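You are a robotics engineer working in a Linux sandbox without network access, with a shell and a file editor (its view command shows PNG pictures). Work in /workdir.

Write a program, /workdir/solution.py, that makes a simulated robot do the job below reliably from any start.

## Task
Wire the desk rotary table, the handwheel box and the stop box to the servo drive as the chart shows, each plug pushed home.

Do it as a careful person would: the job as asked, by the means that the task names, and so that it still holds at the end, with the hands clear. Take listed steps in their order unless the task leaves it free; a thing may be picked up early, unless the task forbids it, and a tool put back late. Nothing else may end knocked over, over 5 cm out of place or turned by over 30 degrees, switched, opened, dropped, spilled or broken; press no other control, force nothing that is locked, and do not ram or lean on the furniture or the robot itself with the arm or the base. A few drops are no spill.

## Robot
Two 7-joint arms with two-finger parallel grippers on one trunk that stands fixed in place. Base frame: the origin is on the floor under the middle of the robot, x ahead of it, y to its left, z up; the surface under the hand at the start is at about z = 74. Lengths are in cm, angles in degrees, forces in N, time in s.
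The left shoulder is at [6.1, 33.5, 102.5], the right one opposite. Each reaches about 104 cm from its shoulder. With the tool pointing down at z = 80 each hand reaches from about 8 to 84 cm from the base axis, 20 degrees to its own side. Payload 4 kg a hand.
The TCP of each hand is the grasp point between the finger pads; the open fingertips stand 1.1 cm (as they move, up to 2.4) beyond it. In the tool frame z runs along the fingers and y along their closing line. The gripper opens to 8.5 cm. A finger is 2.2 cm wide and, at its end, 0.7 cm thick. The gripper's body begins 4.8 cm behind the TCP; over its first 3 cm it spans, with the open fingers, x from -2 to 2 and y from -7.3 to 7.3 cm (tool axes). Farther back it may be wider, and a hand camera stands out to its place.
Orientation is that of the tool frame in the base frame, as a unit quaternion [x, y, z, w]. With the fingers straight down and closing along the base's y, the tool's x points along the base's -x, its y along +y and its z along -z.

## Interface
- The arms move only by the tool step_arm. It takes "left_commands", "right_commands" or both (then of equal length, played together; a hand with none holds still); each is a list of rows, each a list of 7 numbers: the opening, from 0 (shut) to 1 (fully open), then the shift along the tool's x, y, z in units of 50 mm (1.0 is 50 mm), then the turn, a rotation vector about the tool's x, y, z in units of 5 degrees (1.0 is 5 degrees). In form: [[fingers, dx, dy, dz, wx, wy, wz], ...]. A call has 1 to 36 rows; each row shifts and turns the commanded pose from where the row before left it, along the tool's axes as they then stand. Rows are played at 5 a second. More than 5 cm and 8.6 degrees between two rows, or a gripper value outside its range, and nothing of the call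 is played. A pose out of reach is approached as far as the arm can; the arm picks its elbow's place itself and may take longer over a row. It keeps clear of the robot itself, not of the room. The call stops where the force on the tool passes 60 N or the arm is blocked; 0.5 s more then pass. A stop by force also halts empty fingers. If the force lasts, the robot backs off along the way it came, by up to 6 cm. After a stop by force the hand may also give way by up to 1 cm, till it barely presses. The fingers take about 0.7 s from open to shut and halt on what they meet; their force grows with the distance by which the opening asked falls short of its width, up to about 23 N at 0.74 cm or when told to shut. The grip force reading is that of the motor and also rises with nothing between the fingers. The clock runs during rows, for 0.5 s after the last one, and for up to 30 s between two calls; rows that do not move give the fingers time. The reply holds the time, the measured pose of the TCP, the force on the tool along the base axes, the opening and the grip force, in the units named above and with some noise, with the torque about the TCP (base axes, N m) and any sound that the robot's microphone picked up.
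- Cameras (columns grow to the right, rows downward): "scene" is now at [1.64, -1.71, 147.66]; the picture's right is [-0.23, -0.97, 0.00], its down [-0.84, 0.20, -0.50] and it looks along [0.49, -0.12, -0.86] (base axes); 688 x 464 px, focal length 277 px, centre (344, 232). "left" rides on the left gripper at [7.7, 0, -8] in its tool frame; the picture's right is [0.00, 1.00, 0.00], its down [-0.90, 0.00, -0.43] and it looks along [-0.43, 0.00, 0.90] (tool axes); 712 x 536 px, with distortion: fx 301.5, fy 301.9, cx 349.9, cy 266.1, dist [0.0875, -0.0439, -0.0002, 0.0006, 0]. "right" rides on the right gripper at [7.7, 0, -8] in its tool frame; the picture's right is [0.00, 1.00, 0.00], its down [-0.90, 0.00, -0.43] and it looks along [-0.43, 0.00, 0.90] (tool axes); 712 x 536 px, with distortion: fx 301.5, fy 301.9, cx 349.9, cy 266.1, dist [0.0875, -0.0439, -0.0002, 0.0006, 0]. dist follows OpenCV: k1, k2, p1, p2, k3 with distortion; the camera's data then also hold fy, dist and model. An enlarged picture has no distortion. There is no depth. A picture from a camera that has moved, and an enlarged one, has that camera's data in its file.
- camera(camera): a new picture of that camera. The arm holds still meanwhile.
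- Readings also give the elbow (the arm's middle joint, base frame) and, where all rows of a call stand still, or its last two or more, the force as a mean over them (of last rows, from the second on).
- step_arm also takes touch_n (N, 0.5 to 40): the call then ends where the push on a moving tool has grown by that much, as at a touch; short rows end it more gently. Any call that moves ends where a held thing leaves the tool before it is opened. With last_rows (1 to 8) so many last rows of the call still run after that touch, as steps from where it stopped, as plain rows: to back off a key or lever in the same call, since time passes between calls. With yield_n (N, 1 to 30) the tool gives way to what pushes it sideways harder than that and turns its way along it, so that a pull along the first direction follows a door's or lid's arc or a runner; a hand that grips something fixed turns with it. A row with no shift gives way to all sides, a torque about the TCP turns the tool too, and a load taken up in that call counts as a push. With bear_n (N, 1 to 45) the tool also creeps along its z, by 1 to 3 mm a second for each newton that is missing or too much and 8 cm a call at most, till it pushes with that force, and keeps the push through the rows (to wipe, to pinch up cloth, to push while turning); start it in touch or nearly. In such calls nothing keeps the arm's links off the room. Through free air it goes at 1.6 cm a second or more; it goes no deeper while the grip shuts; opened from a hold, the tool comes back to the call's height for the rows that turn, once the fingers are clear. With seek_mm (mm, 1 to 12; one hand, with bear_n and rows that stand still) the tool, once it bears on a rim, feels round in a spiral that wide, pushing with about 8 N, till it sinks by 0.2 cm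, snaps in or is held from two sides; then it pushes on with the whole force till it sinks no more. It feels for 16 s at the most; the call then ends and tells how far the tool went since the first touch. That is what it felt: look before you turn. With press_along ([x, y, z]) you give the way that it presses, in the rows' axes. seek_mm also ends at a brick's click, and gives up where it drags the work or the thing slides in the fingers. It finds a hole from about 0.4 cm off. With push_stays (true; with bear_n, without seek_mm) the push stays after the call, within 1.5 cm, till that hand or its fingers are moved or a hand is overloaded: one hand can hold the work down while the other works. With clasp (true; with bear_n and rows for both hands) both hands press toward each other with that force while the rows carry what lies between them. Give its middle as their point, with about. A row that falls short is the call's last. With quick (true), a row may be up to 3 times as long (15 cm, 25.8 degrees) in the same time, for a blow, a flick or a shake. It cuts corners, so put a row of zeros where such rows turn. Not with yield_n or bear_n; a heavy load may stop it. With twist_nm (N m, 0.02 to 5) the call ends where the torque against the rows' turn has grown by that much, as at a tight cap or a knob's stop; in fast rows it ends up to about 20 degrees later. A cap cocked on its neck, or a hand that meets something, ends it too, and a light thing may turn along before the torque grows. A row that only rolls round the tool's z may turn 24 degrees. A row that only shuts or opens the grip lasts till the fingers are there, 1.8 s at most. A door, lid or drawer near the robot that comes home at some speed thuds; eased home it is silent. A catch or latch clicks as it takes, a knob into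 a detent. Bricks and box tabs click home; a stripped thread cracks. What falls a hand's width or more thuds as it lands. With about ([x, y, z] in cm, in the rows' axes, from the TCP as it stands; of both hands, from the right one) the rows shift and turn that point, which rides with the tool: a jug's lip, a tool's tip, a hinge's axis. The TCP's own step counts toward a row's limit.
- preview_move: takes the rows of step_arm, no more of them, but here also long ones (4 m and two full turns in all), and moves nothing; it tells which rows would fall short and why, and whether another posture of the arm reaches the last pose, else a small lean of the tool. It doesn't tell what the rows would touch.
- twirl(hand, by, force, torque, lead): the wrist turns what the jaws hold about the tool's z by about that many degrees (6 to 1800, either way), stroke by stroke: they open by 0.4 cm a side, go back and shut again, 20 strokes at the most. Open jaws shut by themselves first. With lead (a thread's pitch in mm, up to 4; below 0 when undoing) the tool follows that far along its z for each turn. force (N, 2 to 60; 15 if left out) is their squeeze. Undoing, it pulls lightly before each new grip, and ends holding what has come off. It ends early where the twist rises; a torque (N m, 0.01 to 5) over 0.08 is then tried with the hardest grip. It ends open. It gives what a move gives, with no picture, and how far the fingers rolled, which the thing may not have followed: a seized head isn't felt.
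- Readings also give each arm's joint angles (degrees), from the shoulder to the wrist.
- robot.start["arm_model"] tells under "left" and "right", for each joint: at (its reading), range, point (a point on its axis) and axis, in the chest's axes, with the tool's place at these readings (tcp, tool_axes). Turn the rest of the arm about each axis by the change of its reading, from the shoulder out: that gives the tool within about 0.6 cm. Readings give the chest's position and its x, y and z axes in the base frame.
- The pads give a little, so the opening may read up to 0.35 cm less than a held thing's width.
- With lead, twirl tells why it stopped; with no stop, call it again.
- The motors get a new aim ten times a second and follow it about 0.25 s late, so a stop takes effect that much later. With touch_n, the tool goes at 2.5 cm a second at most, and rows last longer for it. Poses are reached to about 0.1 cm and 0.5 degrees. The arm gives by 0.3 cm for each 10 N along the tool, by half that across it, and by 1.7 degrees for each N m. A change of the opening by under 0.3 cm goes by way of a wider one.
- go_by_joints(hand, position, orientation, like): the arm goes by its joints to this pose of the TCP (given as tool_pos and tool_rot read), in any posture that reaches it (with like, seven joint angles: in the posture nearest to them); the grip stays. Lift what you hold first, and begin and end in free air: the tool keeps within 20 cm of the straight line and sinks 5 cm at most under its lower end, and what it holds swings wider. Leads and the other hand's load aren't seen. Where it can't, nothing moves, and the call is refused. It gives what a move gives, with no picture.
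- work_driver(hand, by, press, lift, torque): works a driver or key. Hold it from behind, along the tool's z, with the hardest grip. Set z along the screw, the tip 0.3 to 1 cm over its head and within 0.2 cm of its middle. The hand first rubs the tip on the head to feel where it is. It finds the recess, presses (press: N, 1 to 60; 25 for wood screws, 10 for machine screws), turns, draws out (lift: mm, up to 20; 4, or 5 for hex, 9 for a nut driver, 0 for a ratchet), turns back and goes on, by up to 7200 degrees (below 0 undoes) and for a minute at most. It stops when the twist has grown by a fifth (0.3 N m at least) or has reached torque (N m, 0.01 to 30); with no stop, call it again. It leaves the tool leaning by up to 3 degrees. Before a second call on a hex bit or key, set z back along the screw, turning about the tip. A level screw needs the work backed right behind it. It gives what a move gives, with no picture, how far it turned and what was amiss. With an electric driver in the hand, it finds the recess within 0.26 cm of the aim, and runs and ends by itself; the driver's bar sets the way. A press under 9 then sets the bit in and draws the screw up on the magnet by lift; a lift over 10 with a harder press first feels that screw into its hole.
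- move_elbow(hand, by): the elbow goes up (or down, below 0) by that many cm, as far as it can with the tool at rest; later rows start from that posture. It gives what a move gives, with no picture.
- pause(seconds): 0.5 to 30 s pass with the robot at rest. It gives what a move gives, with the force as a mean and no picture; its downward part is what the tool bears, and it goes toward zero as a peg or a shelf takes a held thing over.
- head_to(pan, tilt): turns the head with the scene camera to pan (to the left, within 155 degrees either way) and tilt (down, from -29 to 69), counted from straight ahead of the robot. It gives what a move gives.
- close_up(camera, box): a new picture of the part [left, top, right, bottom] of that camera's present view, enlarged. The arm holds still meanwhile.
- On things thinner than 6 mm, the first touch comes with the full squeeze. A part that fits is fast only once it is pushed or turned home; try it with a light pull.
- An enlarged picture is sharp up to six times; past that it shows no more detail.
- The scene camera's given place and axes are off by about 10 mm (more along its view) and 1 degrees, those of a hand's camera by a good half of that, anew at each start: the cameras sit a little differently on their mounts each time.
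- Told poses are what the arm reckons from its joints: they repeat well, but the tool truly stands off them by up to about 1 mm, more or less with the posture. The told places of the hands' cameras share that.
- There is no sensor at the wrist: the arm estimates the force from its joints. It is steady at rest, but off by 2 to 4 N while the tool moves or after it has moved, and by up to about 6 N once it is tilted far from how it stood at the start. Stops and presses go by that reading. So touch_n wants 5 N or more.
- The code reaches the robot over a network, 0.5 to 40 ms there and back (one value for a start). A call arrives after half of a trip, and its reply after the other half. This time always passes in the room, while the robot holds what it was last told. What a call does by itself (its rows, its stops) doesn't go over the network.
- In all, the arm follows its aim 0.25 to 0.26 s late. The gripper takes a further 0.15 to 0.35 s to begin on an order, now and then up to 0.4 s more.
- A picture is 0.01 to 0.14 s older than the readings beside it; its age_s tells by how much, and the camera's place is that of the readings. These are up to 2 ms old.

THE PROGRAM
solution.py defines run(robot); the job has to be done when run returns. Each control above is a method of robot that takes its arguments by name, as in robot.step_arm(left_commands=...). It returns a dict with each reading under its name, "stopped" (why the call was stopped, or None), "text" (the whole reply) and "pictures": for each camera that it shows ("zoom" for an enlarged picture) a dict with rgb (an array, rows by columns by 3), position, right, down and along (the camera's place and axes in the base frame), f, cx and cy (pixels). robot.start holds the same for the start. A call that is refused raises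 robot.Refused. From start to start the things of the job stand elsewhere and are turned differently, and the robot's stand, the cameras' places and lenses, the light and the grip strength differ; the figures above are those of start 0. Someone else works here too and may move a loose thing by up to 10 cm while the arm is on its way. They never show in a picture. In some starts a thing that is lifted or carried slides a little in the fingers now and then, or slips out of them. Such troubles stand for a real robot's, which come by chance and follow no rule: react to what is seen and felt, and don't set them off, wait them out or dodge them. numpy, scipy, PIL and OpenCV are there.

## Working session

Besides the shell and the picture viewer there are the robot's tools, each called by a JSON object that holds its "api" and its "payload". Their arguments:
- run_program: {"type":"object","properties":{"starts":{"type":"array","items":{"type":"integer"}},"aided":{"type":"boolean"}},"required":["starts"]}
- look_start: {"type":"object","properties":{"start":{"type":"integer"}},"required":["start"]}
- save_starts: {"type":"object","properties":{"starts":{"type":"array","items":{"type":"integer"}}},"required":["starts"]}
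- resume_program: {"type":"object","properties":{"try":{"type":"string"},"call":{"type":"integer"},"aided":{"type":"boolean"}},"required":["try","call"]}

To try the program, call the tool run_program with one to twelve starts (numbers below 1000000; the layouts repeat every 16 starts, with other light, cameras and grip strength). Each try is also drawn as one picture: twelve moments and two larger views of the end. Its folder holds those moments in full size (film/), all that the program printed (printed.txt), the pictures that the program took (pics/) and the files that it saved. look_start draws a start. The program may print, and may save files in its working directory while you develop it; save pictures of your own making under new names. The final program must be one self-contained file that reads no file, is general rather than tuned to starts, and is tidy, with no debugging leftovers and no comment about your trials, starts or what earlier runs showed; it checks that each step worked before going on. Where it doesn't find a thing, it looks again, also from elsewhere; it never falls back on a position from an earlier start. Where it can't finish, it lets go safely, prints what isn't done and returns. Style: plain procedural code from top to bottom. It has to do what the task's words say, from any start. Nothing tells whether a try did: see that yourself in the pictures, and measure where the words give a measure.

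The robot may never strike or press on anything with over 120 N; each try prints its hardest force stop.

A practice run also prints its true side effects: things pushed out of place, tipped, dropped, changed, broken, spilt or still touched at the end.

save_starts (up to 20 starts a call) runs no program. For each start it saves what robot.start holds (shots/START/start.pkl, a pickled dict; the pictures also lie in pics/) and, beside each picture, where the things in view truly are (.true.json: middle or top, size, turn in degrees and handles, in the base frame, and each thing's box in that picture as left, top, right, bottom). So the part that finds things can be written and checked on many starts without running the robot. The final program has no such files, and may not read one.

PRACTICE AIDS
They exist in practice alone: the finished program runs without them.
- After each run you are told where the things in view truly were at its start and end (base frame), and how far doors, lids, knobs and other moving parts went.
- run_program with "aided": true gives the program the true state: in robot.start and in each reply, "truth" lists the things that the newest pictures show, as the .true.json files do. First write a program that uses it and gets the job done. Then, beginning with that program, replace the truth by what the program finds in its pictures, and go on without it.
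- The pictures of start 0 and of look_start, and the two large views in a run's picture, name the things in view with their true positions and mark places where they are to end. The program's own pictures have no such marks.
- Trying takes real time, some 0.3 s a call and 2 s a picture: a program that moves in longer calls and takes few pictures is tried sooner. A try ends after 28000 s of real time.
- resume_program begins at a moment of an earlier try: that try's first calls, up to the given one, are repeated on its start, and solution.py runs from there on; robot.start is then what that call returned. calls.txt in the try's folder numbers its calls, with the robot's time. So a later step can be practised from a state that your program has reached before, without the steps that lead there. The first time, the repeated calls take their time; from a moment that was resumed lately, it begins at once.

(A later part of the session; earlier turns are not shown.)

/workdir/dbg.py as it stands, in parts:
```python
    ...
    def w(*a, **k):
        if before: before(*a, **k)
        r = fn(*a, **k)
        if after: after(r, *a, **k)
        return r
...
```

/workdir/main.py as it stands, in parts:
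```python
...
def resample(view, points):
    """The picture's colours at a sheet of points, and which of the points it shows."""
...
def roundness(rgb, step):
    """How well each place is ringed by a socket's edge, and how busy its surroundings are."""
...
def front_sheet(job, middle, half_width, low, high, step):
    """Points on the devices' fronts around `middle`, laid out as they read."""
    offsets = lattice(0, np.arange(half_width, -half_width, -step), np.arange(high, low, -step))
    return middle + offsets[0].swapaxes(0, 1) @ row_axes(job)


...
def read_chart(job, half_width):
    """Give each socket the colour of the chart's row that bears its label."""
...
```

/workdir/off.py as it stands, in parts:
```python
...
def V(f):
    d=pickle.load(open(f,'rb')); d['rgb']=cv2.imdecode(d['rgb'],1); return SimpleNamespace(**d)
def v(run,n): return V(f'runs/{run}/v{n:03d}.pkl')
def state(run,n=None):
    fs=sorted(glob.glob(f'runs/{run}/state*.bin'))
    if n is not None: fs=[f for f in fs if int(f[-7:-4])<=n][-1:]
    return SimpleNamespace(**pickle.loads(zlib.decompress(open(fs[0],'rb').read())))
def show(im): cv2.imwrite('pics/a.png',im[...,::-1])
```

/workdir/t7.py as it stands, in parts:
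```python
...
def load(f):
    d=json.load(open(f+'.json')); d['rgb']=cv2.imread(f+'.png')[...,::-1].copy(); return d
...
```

```bash
cd /workdir; cat dbg.py build.py off.py ed.py sm.py st.sh plans.py views.py; ls runs; ls runs/012* | head -50
```

```text
# ======== development wrapper
import pickle as _pk, time as _tm, base64 as _b64, zlib as _zl
np.set_printoptions(precision=2, suppress=True, linewidth=160)
_G = globals(); _LOG = open('log.txt', 'w'); _ST = {'n': 0, 'truth': None, 'pic': 0, 'step': 0}
def _f(v):
    if isinstance(v, SimpleNamespace): return '{' + ' '.join(f'{k}={_f(x)}' for k, x in vars(v).items() if k not in ('label', 'radius')) + '}'
    if isinstance(v, (float, np.floating)): return f'{v:.2f}'
    if isinstance(v, (tuple, list, np.ndarray)): return '[' + ' '.join(_f(x) for x in v) + ']'
    return str(v)
def _p(*a): _LOG.write(' '.join(_f(x) for x in a) + '\n'); _LOG.flush()
def _wrap(name, after, before=None):
    if name not in _G: return
    fn = _G[name]
    def w(*a, **k):
        if before: before(*a, **k)
        r = fn(*a, **k)
        if after: after(r, *a, **k)
        return r
    _G[name] = w
class _Robot:
    def __init__(s, r): s.r = r; s.start = r.start; s.Refused = r.Refused
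    def __getattr__(s, n):
        def f(**k):
            r = getattr(s.r, n)(**k); _ST['n'] += 1
            if r.get('pictures'): _ST['truth'] = r.get('truth')
            if n == 'step_arm':
              for h in [h for h in SIDE if h + '_commands' in k]:
                _p('    .', _ST['n'], r['clock'], h[0], r[h + '_tool_pos'], 'F', r[h + '_force'], 'w', r[h + '_grip_width'], {a: b for a, b in k.items() if 'comm' not in a and a != 'press_along'} or '', (r['stopped'] or '').split(';')[0][11:80], ('HEARD ' + str(r['heard'])) if 'heard' in r else '')
            if n == 'go_by_joints': _p('    . HEARD unwind')
            return r
        return f
def _state(job): return {k: v for k, v in vars(job).items() if k not in ('robot', 'now')}
def _tp(colour): return [(t['centre'], t['tilt']) for t in _ST['truth'] or [] if t['name'] == colour + ' plug']
def _look(r, job, camera, points=None):
    _ST['pic'] += 1
    d = dict(vars(r)); d['error'] = r.error.copy(); d['rgb'] = cv2.imencode('.png', r.rgb)[1]; d['truth'] = _ST['truth']; d['now'] = {k: v for k, v in job.now.items() if k not in ('pictures', 'text', 'truth')}
    _pk.dump(d, open(f"v{_ST['n']:03d}.pkl", 'wb'))
def _draw(job, plan, name):
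    im = plan.rgb.copy()
    for p in plan.plugs:
        c = (p.place - plan.points[0, 0])[:2] / CELL; e = c + heading(p.yaw)[:2] * 40
        cv2.line(im, (int(c[1]), int(c[0])), (int(e[1]), int(e[0])), (255, 0, 255), 1)
    cv2.imwrite(name, im[::-1, ::-1, ::-1])
def _step(job):
    _ST['step'] += 1; _p('STEP', _ST['step'], 'call', _ST['n'], 'cpu', _tm.process_time())
    s = _state(job); s['whole_view'] = {c: SimpleNamespace(**{**vars(v), 'rgb': np.zeros_like(v.rgb)}) for c, v in job.whole_view.items()}
    open(f"state{_ST['n']:03d}.bin", 'wb').write(_zl.compress(_pk.dumps(s)))
    if _ST['step'] > _MAXSTEP: raise KeyboardInterrupt
_wrap('look', _look)
_wrap('do_next_step', None, _step)
_wrap('survey', lambda r, job: (_draw(job, r, f"plan{_ST['step']:02d}.png"), _p('  survey', *[f'{p.colour[0]}({p.place[0]:.1f},{p.place[1]:.1f},{p.yaw:.0f})' for p in r.plugs])))
_wrap('look_at_bench', lambda r, job, hand, place: _p('   local', _ST['n'], [p for p in r.plugs if np.linalg.norm(p.place - place) < 3], [t for c in COLOURS for t in _tp(c) if np.linalg.norm(t[0] - place) < 3]))
_wrap('find_drive', lambda r, job: _p('drive', r, job.row_origin, job.row_yaw, job.bench_depth, job.bench_tint))
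_wrap('adjust', lambda r, job, g: _p('adjust', [len(x) for x in g], r[1], job.row_origin, job.row_yaw, job.camera_error['left'], job.camera_error['right']))
_wrap('calibrate_head', lambda r, job: _p('head', job.camera_error['scene']))
_wrap('read_chart', lambda r, job, w: _p('chart', r, *[f'{(s.colour or "?")[0]}{s.place[1]:.2f}' for s in job.sockets]))
_wrap('pick_up', lambda r, job, g: _p('  picked', r), lambda job, g: _p('  pick', g))
_wrap('lay_down', None, lambda job, holds, places, *a: [_p('  lay', *places[h]) for h in holds])
_wrap('free_plug', None, lambda job, plan, lead, plug: _p('  SHIFT', lead.colour, plug))
def _mh(r, job, hand, view, hold):
    p, R = tool_pose(job, hand)
    _p('  hold', _ST['n'], r, 'true', [(R.T @ (c - p), t) for c, t in _tp(hold.colour) if np.linalg.norm(c - p) < 5])
_wrap('measure_hold', _mh)
_wrap('sight_socket', lambda r, job, v, s: _p('   sight', r - s.place))
_wrap('push_home', lambda r, job, hand, home, *a: _p('  push', r, 'end-aim', tool_pose(job, hand)[0] - home))
_wrap('plug_in', lambda r, *a: _p('  plugged', r))
_wrap('seat_gap', lambda r, job, s: _p('  gap', _ST['n'], s.colour, r, getattr(job,'dbg','')))
_wrap('next_step', lambda r, job, plan: _p('  next', r[1][1], r[1][0], r[0]))
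_wrap('fit_plug', lambda r, *a: len(r[0]) == 3 and _p('   fit', *r))
_run = run
def run(robot):
    robot = _Robot(robot)
    if _STATE:
        job = SimpleNamespace(**_pk.loads(_zl.decompress(_b64.b64decode(_STATE)))); job.robot = robot; job.now = robot.pause(seconds=0.5)
        _ST['n'] += _CALL
        _G['new_job'] = lambda r: job
        for n in ('find_drive', 'find_sockets', 'calibrate_head', 'read_chart'): _G[n] = lambda *a: True
    try: _run(robot)
    except KeyboardInterrupt: print('cut')
import sys,base64
# build.py [maxstep] [try call]
mx=int(sys.argv[1]) if len(sys.argv)>1 else 99
st='';call=0
if len(sys.argv)>3:
    call=int(sys.argv[3]); st=base64.b64encode(open(f'runs/{sys.argv[2]}/state{call:03d}.bin','rb').read()).decode()
open('solution.py','w').write(open('main.py').read()+f'\n_MAXSTEP={mx}\n_CALL={call}\n_STATE={st!r}\n'+open('dbg.py').read())
from main import *
import main, pickle, glob, zlib, json, time, sys
np.set_printoptions(precision=2, suppress=True, linewidth=160)
def V(f):
    d=pickle.load(open(f,'rb')); d['rgb']=cv2.imdecode(d['rgb'],1); return SimpleNamespace(**d)
def v(run,n): return V(f'runs/{run}/v{n:03d}.pkl')
def state(run,n=None):
    fs=sorted(glob.glob(f'runs/{run}/state*.bin'))
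    if n is not None: fs=[f for f in fs if int(f[-7:-4])<=n][-1:]
    return SimpleNamespace(**pickle.loads(zlib.decompress(open(fs[0],'rb').read())))
def show(im): cv2.imwrite('pics/a.png',im[...,::-1])
import re
class E:
    def __init__(s,f='main.py'): s.f=f; s.t=open(f).read()
    def rep(s,a,b):
        assert s.t.count(a)==1,(s.t.count(a),a); s.t=s.t.replace(a,b)
    def fn(s,name,new):
        m=re.search(r'^def '+name+r'\(.*?(?=^\n\n(?:def |# ---)|\Z)',s.t,re.S|re.M); assert m,name
        s.t=s.t[:m.start()]+(new.strip('\n')+'\n' if new else '')+s.t[m.end()+(0 if new else 2):]
    def save(s): open(s.f,'w').write(s.t)
import sys,re
# one line per step
for run in sys.argv[1:]:
    print('==',run); line=''
    for l in open(f'runs/{run}/log.txt'):
        if l.startswith('STEP'): print(line); t=l.split(); line=f'{t[1]}@{t[3]}'
        elif l.startswith('  pick {'):
            m=re.search(r'hand=(.).*attitude=\[(\S+) (\S+) (\S+)\].*cost=(\S+) .*thing=\{colour=(.)\S* place=\[(\S+) (\S+)',l); g=m.groups()
            line+=f" {g[0].upper()}{'' if 'score' in l else '~'}({float(g[6]):.0f},{float(g[7]):.0f},{float(g[1]):.0f})"+(f'r{g[2]}p{g[3]}' if g[2]+g[3]!='00' else '')+f' c{float(g[4]):.0f}'
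        elif l.startswith('  picked None'): line+=' NOPICK'
        elif l.startswith('  next'): t=l.split(); line+=f' {t[1].upper()}-{t[2][0]}{float(t[3]):.0f}'
        elif l.startswith('  lay'): t=re.findall(r'[-\d.]+',l); line+=f' lay({float(t[0]):.0f},{float(t[1]):.0f})'
        elif l.startswith('  hold') and 'None' in l: line+=' NOHOLD'
        elif l.startswith('  push'): line+=' push'+('+' if 'True' in l else '-')
        elif l.startswith('  plugged F'): line+=' FAIL'
        elif l.startswith('  gap'): line+=' gap'+l.split()[3]
        elif 'HEARD' in l and 'snap' not in l: line+=' <'+l.split('HEARD')[1].strip()+'>'
    print(line)
awk "/^STEP $2 /,/^STEP $(($2+1)) /" runs/$1/log.txt | sed 's/the force on the tool changed by as much.\{0,12\}/TOUCH/; s/colour=//g; s/place=//g; s/ ([a-z]* hand)//' | cut -c1-190
import sys,cv2,numpy as np
# plans.py run:step,step ...
ims=[]
for a in sys.argv[1:]:
    run,ss=a.split(':')
    for s in ss.split(','):
        im=cv2.resize(cv2.imread(f'runs/{run}/plan{int(s):02d}.png'),(640,184),interpolation=cv2.INTER_AREA)
        cv2.putText(im,f'{run[4:]}:{s}',(2,178),0,0.45,(255,255,255),1); ims.append(im)
if len(ims)%2: ims.append(ims[0]*0)
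cv2.imwrite('pics/a.png',np.vstack([np.hstack(ims[i:i+2]) for i in range(0,len(ims),2)]))
from off import *
ims=[]
for a in sys.argv[1:]:
    run,ss=a.split(':')
    for s in ss.split(','):
        im=v(run,int(s)).rgb; k=min(420/im.shape[1],316/im.shape[0]); im=cv2.resize(im,None,fx=k,fy=k,interpolation=cv2.INTER_AREA)
        c=np.zeros((316,420,3),np.uint8); c[:im.shape[0],:im.shape[1]]=im[:316,:420]; cv2.putText(c,f'{run[4:]}:{s}',(2,12),0,0.45,(255,0,255),1); ims.append(c)
while len(ims)%3: ims.append(ims[0]*0)
cv2.imwrite('pics/b.png',np.vstack([np.hstack(ims[i:i+3]) for i in range(0,len(ims),3)])[...,::-1])
002_start1
003_start0
004_start1
004_start10
004_start11
004_start13
004_start14
004_start15
004_start2
004_start3
004_start4
004_start5
004_start6
004_start7
005_start0
006_start0
007_start0
008_start0
008_start11
008_start5
009_start0
009_start11
009_start14
009_start2
009_start5
010_start0
010_start10
010_start11
010_start5
011_start10
012_start1
012_start12
012_start13
012_start3
012_start5
012_start7
012_start8
012_start9
runs/012_start1:
calls.txt
film
film.png
log.txt
pics
plan01.png
plan02.png
plan03.png
plan04.png
plan05.png
plan06.png
plan07.png
plan08.png
printed.txt
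solution.py
state027.bin
state048.bin
state069.bin
state090.bin
state124.bin
state158.bin
state192.bin
state205.bin
v003.pkl
v005.pkl
v007.pkl
v009.pkl
v011.pkl
v013.pkl
v016.pkl
v018.pkl
v020.pkl
v022.pkl
v024.pkl
v026.pkl
v027.pkl
v028.pkl
v029.pkl
v031.pkl
v033.pkl
v038.pkl
v040.pkl
v049.pkl
v050.pkl
v052.pkl
v054.pkl
v059.pkl
v061.pkl
v070.pkl
```

```bash
cd /workdir; python3 sm.py 012_start1 012_start3 012_start5 012_start7 012_start8 012_start9 012_start12 012_start13 | cut -c1-200; nproc; free -g | head -2
```

```text
== 012_start1

1@27 MOVE-b20 L(46,11,98) c0 R(53,-33,-80) c0 lay(44,-5) lay(52,-48)
2@48 MOVE-g20 R(54,-8,-82) c1 L(54,36,86) c0 lay(39,13) lay(52,55)
3@69 MOVE-y20 R(53,-20,-80) c0 L(48,24,90) c0 lay(41,-42) lay(39,1)
4@90 WIRE-g1 R(39,13,-104) c1 L(52,55,68) c0 push+ push+
5@124 WIRE-b41 L(44,-5,98) c1 R(52,-48,-72) c0 push+ push+
6@158 WIRE-y41 L(39,1,90) c1 R(41,-43,-86) c0 push+ push+
7@192 DRAW-o54 L(62,36,80)r-25p0 c18 lay(53,50)
8@205 WIRE-o9 R(58,7,-84)r10p0 c8 L(53,50,90) c0 push+ push+ gap-0.10 gap-0.10 gap-0.12 gap-0.09 gap-0.10 gap-0.08 gap-0.07 gap-0.10
== 012_start3

1@27 MOVE-y22 R(30,-28,-90) c3 L(30,16,86) c0 lay(39,-44) lay(30,-1)
2@48 MOVE-o23 L(47,20,86) c5 R(42,-23,-90) c0 lay(38,50) lay(30,7)
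3@69 MOVE-b27 R(50,-16,-74)r20p0 c14 L(38,27,102) c0 lay(45,-48) lay(36,-5)
4@90 MOVE-g27 L(51,28,78)r-20p0 c14 R(45,-15,-94) c0 lay(42,55) lay(42,11)
5@111 WIRE-b1 L(36,-5,98) c1 R(45,-48,-70) c0 push+ push+
6@145 WIRE-y1 L(30,-1,90) c1 R(39,-44,-70) c0 push+ push+
7@179 WIRE-g1 R(42,11,-86) c1 L(42,55,82) c0 push+ push+
8@213 WIRE-o1 R(30,7,-92) c1 L(38,50,76) c0 push+ push+ gap-0.06 gap-0.08 gap-0.07 gap-0.11 gap-0.09 gap-0.09 gap-0.06 gap-0.09
== 012_start5

1@27 MOVE-g21 R(57,-15,-72) c1 L(50,29,96) c0 lay(39,3) lay(39,47)
2@48 MOVE-y21 R(56,-24,-74) c1 L(48,19,90) c0 lay(44,-54) lay(39,-11)
3@69 MOVE-b20 L(46,6,90) c1 R(47,-38,-86) c0 lay(46,-15) lay(50,-58)
4@90 WIRE-g1 R(39,3,-88) c1 L(39,47,90) c0 push+ push+
5@124 WIRE-b41 L(46,-15,94) c1 R(50,-58,-78) c0 FAIL push+ lay(53,8)
6@156 WIRE-y41 L(39,-11,96) c1 R(44,-54,-80) c0 push+ push+
7@190 DRAW-o45 L(60,27,90) c1 lay(53,41)
8@203 WIRE-o12 R(60,-3,-82)r15p0 c12 L(53,40,90) c1 push+ push+
9@237 FREE-b150 L~(46,1,64) c1 lay(50,5)
10@250 FREE-b175 L(52,9,66) c0 lay(54,9)
11@263 FREE-b200 L(54,9,68) c0 lay(55,9)
12@276 FREE-b225 L(55,8,72) c1 lay(51,10)
13@289 FREE-b250 L(51,10,76) c0 lay(53,9)
14@302 FREE-b275 L(53,9,80) c0 lay(55,9)
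15@315 FREE-b300 L(55,9,74) c1 lay(50,9)
16@328 FREE-b325 L(50,9,78) c0 lay(53,9)
17@341 WIRE-b326 L(53,8,78) c1 push+ gap-0.07 gap-0.05 gap-0.09 gap-0.06 gap0.03 gap-0.12 gap-0.05 gap0.03
== 012_start7

1@27 MOVE-g20 R(36,-0,-94) c1 L(42,43,82) c0 lay(31,18) lay(39,61)
2@48 MOVE-y22 L(25,20,102)r5p0 c4 NOPICK
3@52 MOVE-b43 L(43,26,96)r-10p0 c31 NOPICK
4@56 DRAW-y45 R(36,-23,-72) c0 lay(36,-38)
5@69 DRAW-b52 R(45,-18,-86)r20p0 c14 lay(40,-43)
6@82 MOVE-b53 L(42,1,98) c17 NOPICK
7@86 DRAW-o64 L(47,38,84)r-25p0 c18 lay(39,59)
8@99 WIRE-b1 L(40,9,86) c0 NOPICK
9@103 WIRE-b38 L(40,9,86) c12 NOPICK
10@107 FREE-g65 L~(35,49,76) c0 lay(33,49)
11@120 DRAW-b70 R(41,-35,-86) c0 lay(40,-43)
12@133 WIRE-b51 L(40,1,90) c1 NOPICK
13@137 FREE-o83 L~(39,48,84) c0 lay(39,47)
14@150 WIRE-b88 L(40,1,88) c13 NOPICK
15@154 FREE-g90 L~(32,51,86) c0 lay(32,51)
16@167 WIRE-y91 L(29,5,102) c1 NOPICK
17@171 FREE-o108 L~(39,48,85) c0 lay(38,48)
18@184 FREE-g115 L~(32,50,81) c0 lay(32,50)
19@197
== 012_start8

1@27 MOVE-o21 R(52,-26,-90) c1 L(52,18,90) c0 lay(50,-3) lay(50,40)
2@48 DRAW-b45 R(42,-29,-96) c0 lay(42,-58)
3@61 MOVE-y20 L(40,10,80) c0 R(35,-34,-96) c0 lay(47,-11) lay(47,-54)
4@82 MOVE-b23 L(40,-14,94) c5 R(42,-58,-90) c0 NOPICK
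5@99 MOVE-g44 R(40,-27,-92) c25 L(46,16,82) c23 lay(37,3) lay(46,46)
6@120 WIRE-g1 R(37,3,-98) c1 L(45,46,76) c0 push+ push+
7@154 WIRE-o1 L(50,41,90) c1 R(50,-3,-76) c1 push+ push+
8@188 WIRE-b13 R(42,-58,-90) c12 L(41,-14,92) c1 push+ push+
9@222 WIRE-y1 L(47,-11,90) c1 R(47,-55,-90) c0 push+ push+ gap-0.10 gap-0.08 gap-0.08 gap-0.10 gap-0.13 gap-0.09 gap-0.10 gap-0.14
== 012_start9

1@27 MOVE-b20 R(37,-19,-84) c0 L(33,25,92) c0 lay(39,-53) lay(31,-10)
2@48 MOVE-g36 R(41,-26,-100) c18 L(51,17,78)r-20p0 c14 lay(31,8) lay(42,50)
3@69 MOVE-y20 L(36,6,94) c1 R(46,-37,-74) c0 lay(37,-6) lay(45,-49)
4@90 WIRE-g1 R(31,8,-100) c1 L(42,50,72) c0 push+ push+
5@124 WIRE-o14 R(50,-17,-86)r15p0 c11 L(48,27,86)r-5p0 c4 push+ push+
6@158 WIRE-b1 L(31,-10,96) c1 R(39,-53,-78) c0 push+ push+
7@192 WIRE-y1 L(37,-6,98) c1 R(45,-49,-74) c0 push+ push+ gap-0.11 gap-0.10 gap-0.09 gap-0.11 gap-0.10 gap-0.09 gap-0.12 gap-0.18
== 012_start12

1@27 MOVE-g20 R(46,-17,-88) c0 L(47,25,86) c0 lay(45,-2) lay(32,39)
2@48 MOVE-b20 L(39,-0,90) c1 R(41,-42,-84) c0 lay(36,-20) lay(32,-63)
3@69 MOVE-y30 L(34,18,82) c20 R(31,-24,-92) c0 lay(44,-14) lay(45,-57)
4@90 WIRE-g1 R(46,-2,-68) c1 L(33,39,102) c0 push+ push+
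5@124 WIRE-o22 L(50,16,90)r-15p0 c11 R(50,-27,-86)r15p0 c11 push+ push+
6@158 WIRE-b2 L(37,-18,78) c1 R(33,-59,-90) c1 push+ push+
7@192 WIRE-y1 L(44,-12,86) c1 R(46,-54,-86) c0 push+ push+ gap-0.06 gap-0.10 gapNone gapNone gapNone gapNone gapNone gapNone
== 012_start13

1@27 MOVE-b20 L(30,1,86) c1 R(30,-43,-90) c0 lay(29,-20) lay(40,-62)
2@48 MOVE-o22 L(43,10,84)r-5p0 c4 R(41,-34,-84) c0 lay(34,35) lay(31,-8)
3@69 MOVE-y24 R(24,-42,-90)r-10p0 c7 L(27,2,84) c1 lay(26,-57) lay(25,-14)
4@90 MOVE-g29 R(46,-27,-68)r25p0 c18 L(37,15,76) c0 lay(38,-2) lay(37,41)
5@111 WIRE-g1 R(38,-2,-80) c1 L(37,42,90) c0 push+ push+
6@145 WIRE-o1 R(30,-8,-68) c1 L(32,35,72) c0 push+ push+
7@179 WIRE-b2 L(29,-20,100) c1 R(40,-63,-70) c1 push+ push+
8@213 WIRE-y1 L(25,-14,90) c1 R(27,-58,-84) c0 push+ push+ gap-0.12 gap-0.08 gap-0.08 gap-0.09 gap-0.10 gap-0.07 gap-0.07 gap-0.12
2
               total        used        free      shared  buff/cache   available
Mem:               3           0           3           0           0           3
```

```bash
cd /workdir; cat > t8.py <<'E'
from off import *
import re
for run in sys.argv[1:]:
    print(run)
    for f in sorted(glob.glob(f'runs/{run}/state*.bin'))[:9]:
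        n=int(f[-7:-4])+1
        try: w=v(run,n)
        except: continue
        print(n, np.round(w.now['left_joint angles']).astype(int), np.round(w.now['right_joint angles']).astype(int))
E
python3 t8.py 012_start7 012_start3 012_start13; python3 -c "
import pickle
d=pickle.load(open('shots/0/start.pkl','rb'))
for h in ('left','right'):
    m=d['arm_model'][h]
    print(h, m if not isinstance(m,dict) else {k:v for k,v in m.items()})
"; ./st.sh 012_start7 1 | tail -12; ./st.sh 012_start7 2
```

```text
012_start7
28 [   5   60  104  116  -58   88 -136] [-31  19  23 116 -10  47 169]
49 [   4   63  106  117  -59   91 -134] [-27  19  27 116 -11  48 170]
53 [   2   66  108  116  -61   95 -131] [-30  19  24 115 -10  48 169]
57 [   4   64  106  116  -59   92 -133] [-30  19  24 116 -10  47 169]
70 [   4   63  106  117  -59   91 -133] [-39  18  12 115  -5  47 164]
83 [   4   63  106  116  -59   91 -133] [-63  20 -18 115   8  47 149]
87 [   3   66  108  116  -60   94 -132] [-63  20 -18 114   8  48 150]
100 [   5   60  104  117  -58   88 -135] [-63  20 -18 114   8  47 150]
104 [   4   63  106  117  -59   91 -133] [-63  20 -18 115   8  47 150]
012_start3
28 [-34  18  19 116  -8  47 167] [-57  19 -10 115   4  46 155]
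49 [-32  18  21 115  -8  48 168] [-70  21 -27 114  13  48 145]
70 [-39  18  12 115  -5  47 164] [-55  18  -8 115   3  47 155]
91 [-31  18  22 115  -9  48 168] [-64  20 -19 114   8  48 150]
112 [-36  18  16 115  -6  47 165] [-58  19 -12 115   5  47 153]
146 [-54  18  -7 115   3  47 156] [-59  19 -14 114   6  47 152]
180 [-76  23 -37 114  18  49 140] [-65  20 -21 114   9  47 149]
214 [-78  23 -38 114  19  50 139] [-73  21 -31 114  14  48 144]
012_start13
28 [-41  18   9 115  -4  47 163] [-77  23 -37 114  18  49 140]
49 [-39  18  12 115  -5  47 164] [-74  22 -34 114  16  48 142]
70 [-46  18   4 115  -2  47 160] [-60  19 -15 115   7  47 151]
91 [-50  18  -2 115   1  46 157] [-67  20 -24 114  11  48 147]
112 [-62  20 -17 114   7  47 151] [-21  20  35 116 -16  49 175]
146 [-66  20 -23 114  11  48 148] [-36  18  17 115  -7  47 166]
180 [-74  22 -33 114  16  48 142] [-56  19 -10 115   4  47 154]
214 [-85  26 -49 114  25  51 133] [-68  20 -24 114  11  47 148]
left {'at': [6.0, 33.31, -32.9, 71.2, 17.63, 80.38, 142.57], 'range': [[-175.0, 175.0], [-126.0, 126.0], [-175.0, 175.0], [2.0, 145.0], [-175.0, 175.0], [-117.0, 117.0], [-175.0, 175.0]], 'point': [[6.0, 33.0, -12.84], [6.06, 33.53, 0.0], [17.61, 32.96, 17.58], [28.76, 31.25, 35.35], [44.73, 18.25, 32.06], [53.02, 11.89, 30.29], [53.01, 11.88, 13.54]], 'axis': [[0.0, 0.0, -1.0], [0.1046, 0.9945, 0.0], [0.5462, -0.0575, 0.8357], [0.5393, 0.7875, -0.2983], [0.7828, -0.5994, -0.1672], [0.608, 0.794, 0.0002], [0.0001, 0.0002, -1.0]], 'slides': [False, False, False, False, False, False, False], 'tcp': [53.01, 11.88, -0.66], 'tool_axes': [[-1.0, 0.0003, -0.0001], [0.0003, 1.0, 0.0002], [0.0001, 0.0002, -1.0]]}
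right {'at': [-47.59, 34.65, -87.18, 88.63, 34.58, 89.55, 140.58], 'range': [[-175.0, 175.0], [-126.0, 126.0], [-175.0, 175.0], [2.0, 145.0], [-175.0, 175.0], [-117.0, 117.0], [-175.0, 175.0]], 'point': [[6.0, -33.0, -12.84], [5.6, -33.36, 0.0], [13.2, -42.63, 17.31], [20.94, -51.05, 34.97], [36.73, -37.44, 35.16], [44.92, -30.71, 35.07], [44.9, -30.7, 18.33]], 'axis': [[0.0, 0.0, 1.0], [0.7383, 0.6744, 0.0], [-0.3835, 0.4198, -0.8226], [-0.5178, 0.6398, 0.5679], [-0.7737, -0.6335, 0.0083], [-0.6335, 0.7737, 0.0005], [0.0006, -0.0001, 1.0]], 'slides': [False, False, False, False, False, False, False], 'tcp': [44.89, -30.7, 4.12], 'tool_axes': [[-1.0, 0.0019, 0.0006], [0.0019, 1.0, 0.0001], [-0.0006, 0.0001, -1.0]]}
  picked {green [-0.54 0.00 1.66] dip=0}
  lay [31.05 18.07 74.76] 260.11
  lay [38.52 60.92 74.76] 80.11
    . 44 61.80 l [38.33 60.43 77.61] F [-0.20 0.50 -1.70] w 1.44   
    . 44 61.80 r [31.18 18.58 77.55] F [-1.40 0.90 -0.30] w 1.44   
    . 45 62.90 r [31.14 18.54 76.47] F [-2.20 -0.30 1.40] w 1.44 {'touch_n': 7}  
    . 46 64.20 l [38.33 60.38 76.46] F [-0.10 -0.60 -0.80] w 1.44 {'touch_n': 7}  
    . 47 65.50 l [38.33 60.38 76.47] F [-0.10 -0.40 -1.10] w 2.39   
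    . 47 65.50 r [31.15 18.55 76.52] F [-0.70 0.50 1.40] w 2.39   
    . 48 71.00 l [30.05 59.97 90.08] F [-0.70 -1.30 -1.70] w 2.39   
    . 48 71.00 r [30.03 -59.83 90.25] F [0.40 0.80 0.80] w 2.39   
STEP 2 call 48 cpu 8.42
STEP 2 call 48 cpu 8.42
  survey o(43.0,-1.2,-90) o(46.7,43.0,86) g(31.2,18.1,-98) b(45.5,-17.9,-86) b(43.3,26.2,96) y(25.2,19.6,102) y(36.1,-23.3,-74)
  next move yellow 22.00
  pick {hand=left position=[25.47 19.06 76.55] attitude=[102 5 0] opening=2.34 cost=3.79 bite=0.60 thing={yellow [25.20 19.57 74.76] yaw=102 score=1.39}}
    . 51 74.40 l [27.06 27.86 88.10] F [-1.50 -0.30 -0.60] w 2.39   
  picked None
    . 52 77.20 l [30.01 60.13 89.77] F [0.70 0.30 -0.40] w 2.39   
    . 52 77.20 r [29.98 -60.12 90.08] F [-1.70 0.00 2.10] w 2.39   
STEP 3 call 52 cpu 9.62
```

```bash
cd /workdir; cat > t9.py <<'E'
from off import *
for s in range(16):
    d=pickle.load(open(f'shots/{s}/start.pkl','rb'))
    print(s, np.round(d['left_tool_pos']).astype(int), np.round(d['left_joint angles']).astype(int), np.round(d['right_tool_pos']).astype(int), np.round(d['right_joint angles']).astype(int))
for n in (3,5,7,9,11,13,16,26):
    w=v('012_start7',n); print(n,np.round(w.now['left_joint angles']).astype(int))
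E
python3 t9.py
```

```text
0 [ 53  12 102] [  6  33 -33  71  18  80 143] [ 45 -31 107] [-48  35 -87  89  35  90 141]
1 [ 41  20 109] [ -3  10 -27  89   5  82 156] [ 52 -17 103] [ -7  32 -46  76  23  81 142]
2 [ 52  16 102] [ -4  31 -41  76  20  80 143] [ 41 -20 109] [-24  16 -58  87  14  85 146]
3 [ 48  26 104] [ -8  18 -24  88   8  76 163] [ 52 -14 102] [  1  32 -36  75  18  79 143]
4 [ 51  20 102] [-10  29 -43  82  20  77 146] [ 49 -24 103] [-26  32 -63  85  28  81 142]
5 [ 44  13 112] [  8  19 -29  73   9  91 144] [ 46 -29 106] [-42  30 -76  88  29  85 145]
6 [ 45   7 112] [ 21  23 -20  64   8  94 141] [ 52 -35 102] [  36   30   62   85  -26   81 -153]
7 [ 49  42 108] [  12   20   36   79  -12   85 -157] [ 37  -3 106] [ 39  17  -5  83   2  80 135]
8 [ 52  16 104] [ -4  31 -41  75  20  82 144] [ 47 -26 106] [-32  27 -64  85  24  83 148]
9 [ 43  15 109] [  3  17 -31  82   9  84 146] [ 42 -18 108] [-18  19 -56  87  16  83 142]
10 [ 46  29 102] [-24  18 -40  94  12  72 162] [ 45 -11 109] [ 12  21 -27  75   9  86 142]
11 [ 52  17 104] [ -4  29 -39  76  18  81 146] [ 40 -22 111] [-37  19 -75  86  18  89 142]
12 [ 54   6 112] [ 23  36 -16  45   9 100 146] [ 43 -33 111] [-55  29 -87  85  29  93 149]
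13 [ 45   9 103] [ 15  24 -26  82  10  76 139] [ 45 -30 104] [-46  32 -80  92  32  84 143]
14 [ 47  27 106] [ -9  16 -22  87   6  78 166] [ 44 -15 111] [  3  17 -32  78   9  87 145]
15 [ 48  26 109] [-11  17 -28  81   8  84 163] [ 45  -8 105] [ 17  23 -23  79   9  80 140]
3 [   0   31   70  116  -35   58 -163]
5 [  50   82  129  122  -60  118 -175]
7 [  63   77  120  123  -70   94 -148]
9 [ 54  65 114 133 -76  88 -94]
11 [  61   68  109  109  -63   99 -125]
13 [  86   81  120  121  -77   93 -150]
16 [   5   60  104  116  -58   88 -136]
26 [   5   60  104  116  -58   88 -136]
```

```bash
cd /workdir; ./st.sh 012_start8 4; cat runs/012_start8/calls.txt | sed -n 84,100p | cut -c1-260
```

```text
STEP 4 call 82 cpu 11.30
  survey o(50.1,-3.3,-82) o(50.0,40.6,84) g(45.6,16.7,80) g(39.0,-26.9,-96) b(42.0,-58.4,-90) b(39.9,-14.4,94) y(47.1,-54.8,-90) y(46.9,-10.9,90)
  next move blue 22.55
  pick {hand=left position=[39.96 -14.92 76.41] attitude=[94 0 0] opening=2.94 cost=4.61 bite=0.72 thing={blue [39.92 -14.37 74.73] yaw=94 score=1.28}}
    . 85 127.00 l [40.12 -14.79 87.42] F [-0.10 1.90 -0.70] w 2.91   
   local 86 [{blue [39.95 -14.24 74.73] yaw=96 score=1.47}] [[[39.80 -14.10 74.80] 90]]
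    . 87 128.90 l [39.92 -14.79 80.89] F [-0.70 -0.30 -1.10] w 3.59   
   local 88 [{blue [39.98 -14.29 74.73] yaw=96 score=1.45}] [[[39.80 -14.10 74.80] 90]]
    . 89 129.90 l [40.05 -14.83 77.89] F [-1.80 0.30 1.30] w 3.59   
    . 90 131.90 l [40.10 -14.85 76.30] F [-2.10 -0.40 0.10] w 3.59 {'touch_n': 7}  
    . 91 133.40 l [40.10 -14.88 76.43] F [0.60 0.40 0.90] w 1.43   
  picked {blue [-0.60 0.00 1.70] dip=0}
  pick {hand=right position=[42.05 -57.87 76.41] attitude=[-90 0 0] opening=2.34 cost=0.49 bite=0.72 thing={blue [42.05 -58.42 74.73] yaw=-90 score=1.34}}
    . 92 135.30 r [41.94 -57.91 87.52] F [-1.40 -0.60 0.90] w 2.39   
   local 93 [{blue [41.95 -58.35 74.73] yaw=-90 score=1.47}] [[[42.00 -58.40 74.80] 90]]
    . 94 136.30 r [41.96 -57.75 80.82] F [-0.20 -1.10 0.30] w 2.39   
   local 95 [{blue [41.95 -58.39 74.73] yaw=-90 score=1.46}] [[[42.00 -58.40 74.80] 90]]
    . 96 138.10 r [42.00 -57.82 77.98] F [-0.50 -0.80 0.90] w 2.39   
    . 97 139.40 r [42.07 -57.85 77.48] F [-0.30 0.10 -0.50] w 2.39 {'touch_n': 7} row 4: the force on the tool passed its limit at 60 N (th 
  picked None
    . 98 140.50 l [40.93 -14.55 76.41] F [-1.80 0.90 2.30] w 2.39   
    . 99 145.80 l [30.16 59.93 89.81] F [-2.70 -1.00 0.30] w 2.39   
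    . 99 145.80 r [29.94 -60.01 89.91] F [-1.40 -0.90 -1.10] w 2.39   
STEP 5 call 99 cpu 13.02
84 121.1 s close_up
85 127.0 s step_arm
86 127.0 s camera
87 128.9 s step_arm
88 128.9 s camera
89 129.9 s step_arm
90 131.9 s step_arm
91 133.4 s step_arm
92 135.3 s step_arm
93 135.3 s camera
94 136.3 s step_arm
95 136.3 s camera
96 138.1 s step_arm
97 139.4 s step_arm
98 140.5 s step_arm
99 145.8 s step_arm
100 145.8 s close_up
```

```bash
cd /workdir; cat > t10.py <<'E'
from off import *
rows=[]
for run in sys.argv[1:]:
    job=state(run); view=v(run,26); view.error=np.zeros(6); step=0.05
    ims=[]
    for s in job.sockets:
        if s.on_drive: continue
        sheet=front_sheet(job,s.place,5,-7,7,step); rgb=resample(view,sheet)[0].copy()
        ring,busy=roundness(rgb,step); sc=ring-busy
        pk=np.argwhere((sc==ndimage.maximum_filter(sc,21))&(sc>0.15))
        for r,c in pk: cv2.putText(rgb,f'{sc[r,c]:.2f}',(c+8,r),0,0.35,(255,0,0),1); cv2.circle(rgb,(int(c),int(r)),1,(255,0,0),-1)
        ims.append(rgb)
    rows.append(np.hstack(ims)); print(run, job.camera_error['scene'])
show(np.vstack(rows))
E
python3 t10.py 012_start12 012_start13 012_start9
```

```text
012_start12 [ 0.34  0.43  2.51 -0.79  0.6   0.29]
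012_start13 [ 0.83  0.53  0.77 -0.88  0.81  0.55]
012_start9 [ 0.05  0.11 -1.45 -0.14 -0.01  0.42]
```

View /workdir/pics/a.png

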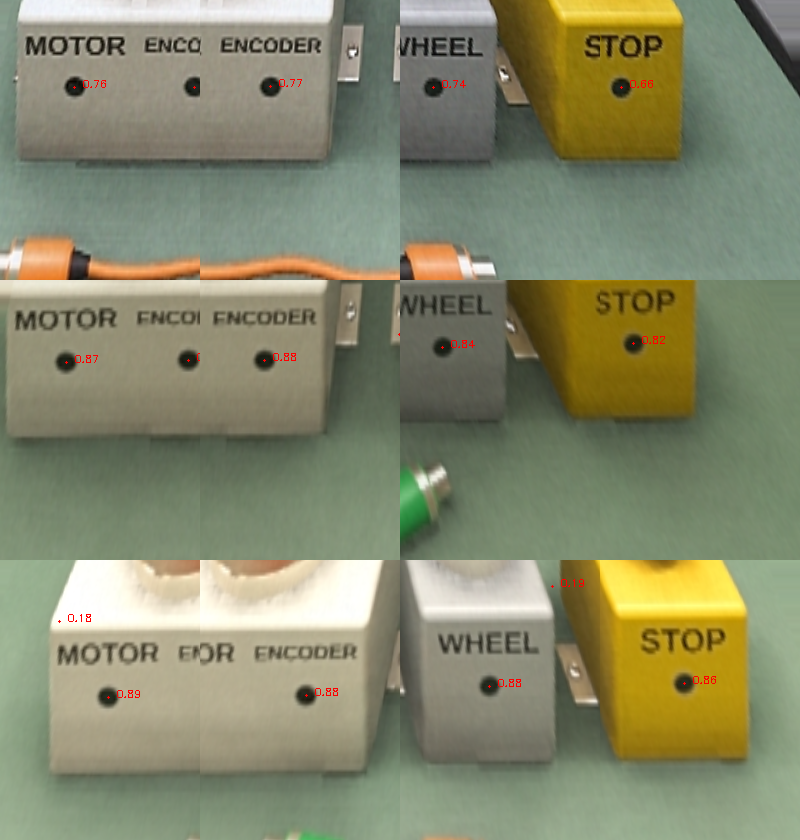

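```bash
cd /workdir; python3 -c "
from off import *
for n in (26,27,28,29): print(v('012_start12',n).rgb.shape, v('012_start12',n).focal)
im=v('012_start12',27).rgb; show(cv2.resize(im,None,fx=800/im.shape[1],fy=800/im.shape[1],interpolation=cv2.INTER_AREA))
"; grep gap runs/012_start9/log.txt
```

```text
(464, 688, 3) [878.9 878.9]
(464, 688, 3) [737.7 737.7]
(464, 688, 3) [751.4 751.4]
(464, 688, 3) [793. 793.]
  gap 227 orange -0.11 [-0.11 0.01 0.98]
  gap 228 green -0.10 [-0.10 0.04 0.98]
  gap 229 green -0.09 [-0.09 0.06 0.99]
  gap 230 orange -0.11 [-0.11 0.08 0.99]
  gap 231 yellow -0.10 [-0.10 0.05 0.99]
  gap 232 blue -0.09 [-0.09 0.04 0.99]
  gap 233 blue -0.12 [-0.12 -0.01 0.99]
  gap 234 yellow -0.18 [-0.18 0.00 0.99]
```

View /workdir/pics/a.png

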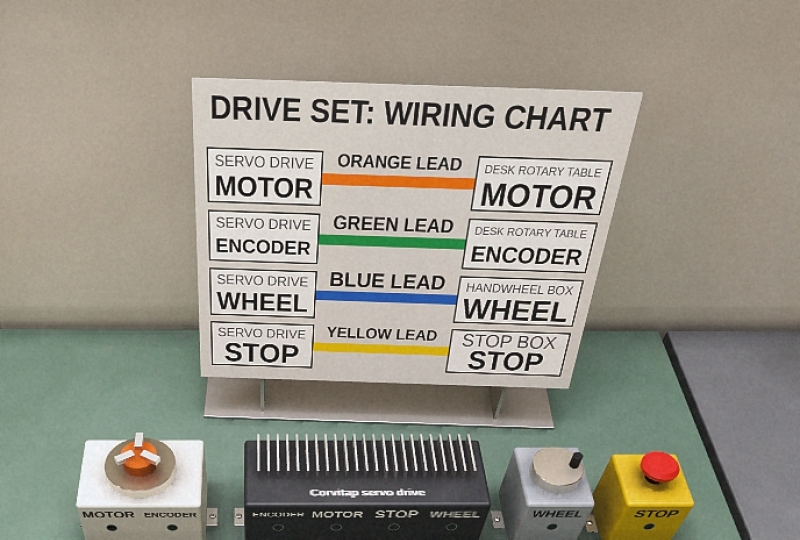

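```bash
cd /workdir; for r in 1 3 5 8 9 12 13; do echo -n "$r: "; grep "  push " runs/012_start$r/log.txt | awk '{printf "%s ", $4}' | tr -d '['; grep -c "touch_n': 26" runs/012_start$r/log.txt; done; ./st.sh 012_start9 4 | tail -24; cat > t11.py <<'E'
from off import *
for run in sys.argv[1:]:
    job=state(run); view=v(run,27)
    main.look=lambda *a: view
    ms=[]
    def lsa(m):
        r=linear_sum_assignment(m); m=-m
        tot=sorted((sum(m[i,p[i]] for i in range(4)) for p in itertools.permutations(range(4))),reverse=True)
        ms.append((m[r].min(),tot[0]-tot[1])); return r
    main.linear_sum_assignment=lsa
    t=time.time(); ok=main.read_chart(job,32)
    gf=[V(f).now['left_gripper_force'] for f in sorted(glob.glob(f'runs/{run}/v0[34]*.pkl'))]
    print(run,ok,''.join(s.colour[0] for s in job.sockets),np.ravel(ms),round(time.time()-t,1),'grip',max(gf))
E
python3 t11.py $(ls runs | grep ^012)
```

```text
1: 0.12 0.12 0.11 0.09 0.14 0.12 0.15 0.12 0
3: 0.12 0.13 0.13 0.14 0.07 0.19 0.09 0.14 0
5: 0.14 0.07 0.19 0.04 0.10 0.16 0.07 0.33 0
8: 0.10 0.03 0.08 0.04 0.06 0.11 0.05 0.13 0
9: 0.12 0.17 0.09 0.17 0.13 0.20 0.15 0.24 0
12: 0.12 0.16 0.10 0.19 0.09 0.05 0.09 0.05 0
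13: 0.16 0.13 0.13 0.15 0.08 0.09 0.12 0.10 0
   sight [0.00 0.05 -0.03]
    . 110 159.70 r [50.20 8.08 80.04] F [-0.60 -0.70 0.10] w 1.45   
    . 111 163.40 r [51.66 8.14 79.98] F [-0.60 0.30 -1.10] w 1.45 {'touch_n': 8} row 15: TOUCH
    . 112 165.50 r [52.15 8.13 80.02] F [-0.50 -0.50 0.10] w 1.45 {'touch_n': 18} row 8: TOUCHARD snap
  push True end-aim [0.12 0.04 0.05]
    . 113 166.80 r [52.21 8.12 80.08] F [1.10 -1.20 0.00] w 2.79   
    . 114 167.50 r [51.56 8.03 81.54] F [1.20 -1.30 0.20] w 2.79   
    . 115 171.80 r [29.83 -59.91 90.41] F [1.20 1.10 0.50] w 2.79   
  plugged True
    . 116 173.90 l [47.56 18.83 79.94] F [1.60 0.90 -1.00] w 1.45   
   fit [-0.65 0.06 1.31] 0.92
  hold 117 {green [-0.67 0.06 1.61] dip=0.00} true [[[-0.64 0.07 1.74] 90]]
   sight [0.00 0.02 0.02]
    . 118 175.20 l [50.03 18.86 79.91] F [0.50 -0.20 -1.00] w 1.45   
    . 119 178.70 l [51.51 18.85 79.91] F [0.40 -1.30 0.00] w 1.45 {'touch_n': 8} row 15: TOUCH
    . 120 180.90 l [52.01 18.85 79.92] F [-1.10 0.00 -0.50] w 1.45 {'touch_n': 18} row 8: TOUCHEARD snap
  push True end-aim [0.17 -0.01 -0.03]
    . 121 182.20 l [52.01 18.85 79.93] F [1.40 0.40 -0.50] w 2.79   
    . 122 182.90 l [51.47 18.89 81.42] F [0.90 -0.50 -1.70] w 2.79   
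    . 123 186.20 l [29.70 60.00 89.76] F [1.40 -1.80 -0.70] w 2.79   
  plugged True
    . 124 186.90 l [30.09 59.94 90.06] F [1.80 -1.90 -1.80] w 2.79   
    . 124 186.90 r [30.03 -60.04 90.04] F [0.50 -0.30 0.30] w 2.79   
STEP 5 call 124 cpu 13.49
012_start1 True oggoybby [0.88 0.48 0.75 0.64] 1.5 grip 41.2
012_start12 True oggoybby [0.85 0.42 0.87 0.7 ] 1.6 grip 0.2
012_start13 True oggoybby [0.86 0.44 0.84 0.74] 1.5 grip 24.0
012_start3 True oggoybby [0.9  0.46 0.94 0.65] 1.6 grip 0.1
012_start5 True oggoybby [0.88 0.43 0.89 0.62] 1.6 grip 0.1
012_start7 True oggoybby [0.84 0.4  0.87 0.7 ] 1.6 grip 0.1
012_start8 True oggoybby [0.84 0.45 0.87 0.65] 1.6 grip 0.1
012_start9 True oggoybby [0.89 0.5  0.87 0.58] 1.6 grip 0.1
```

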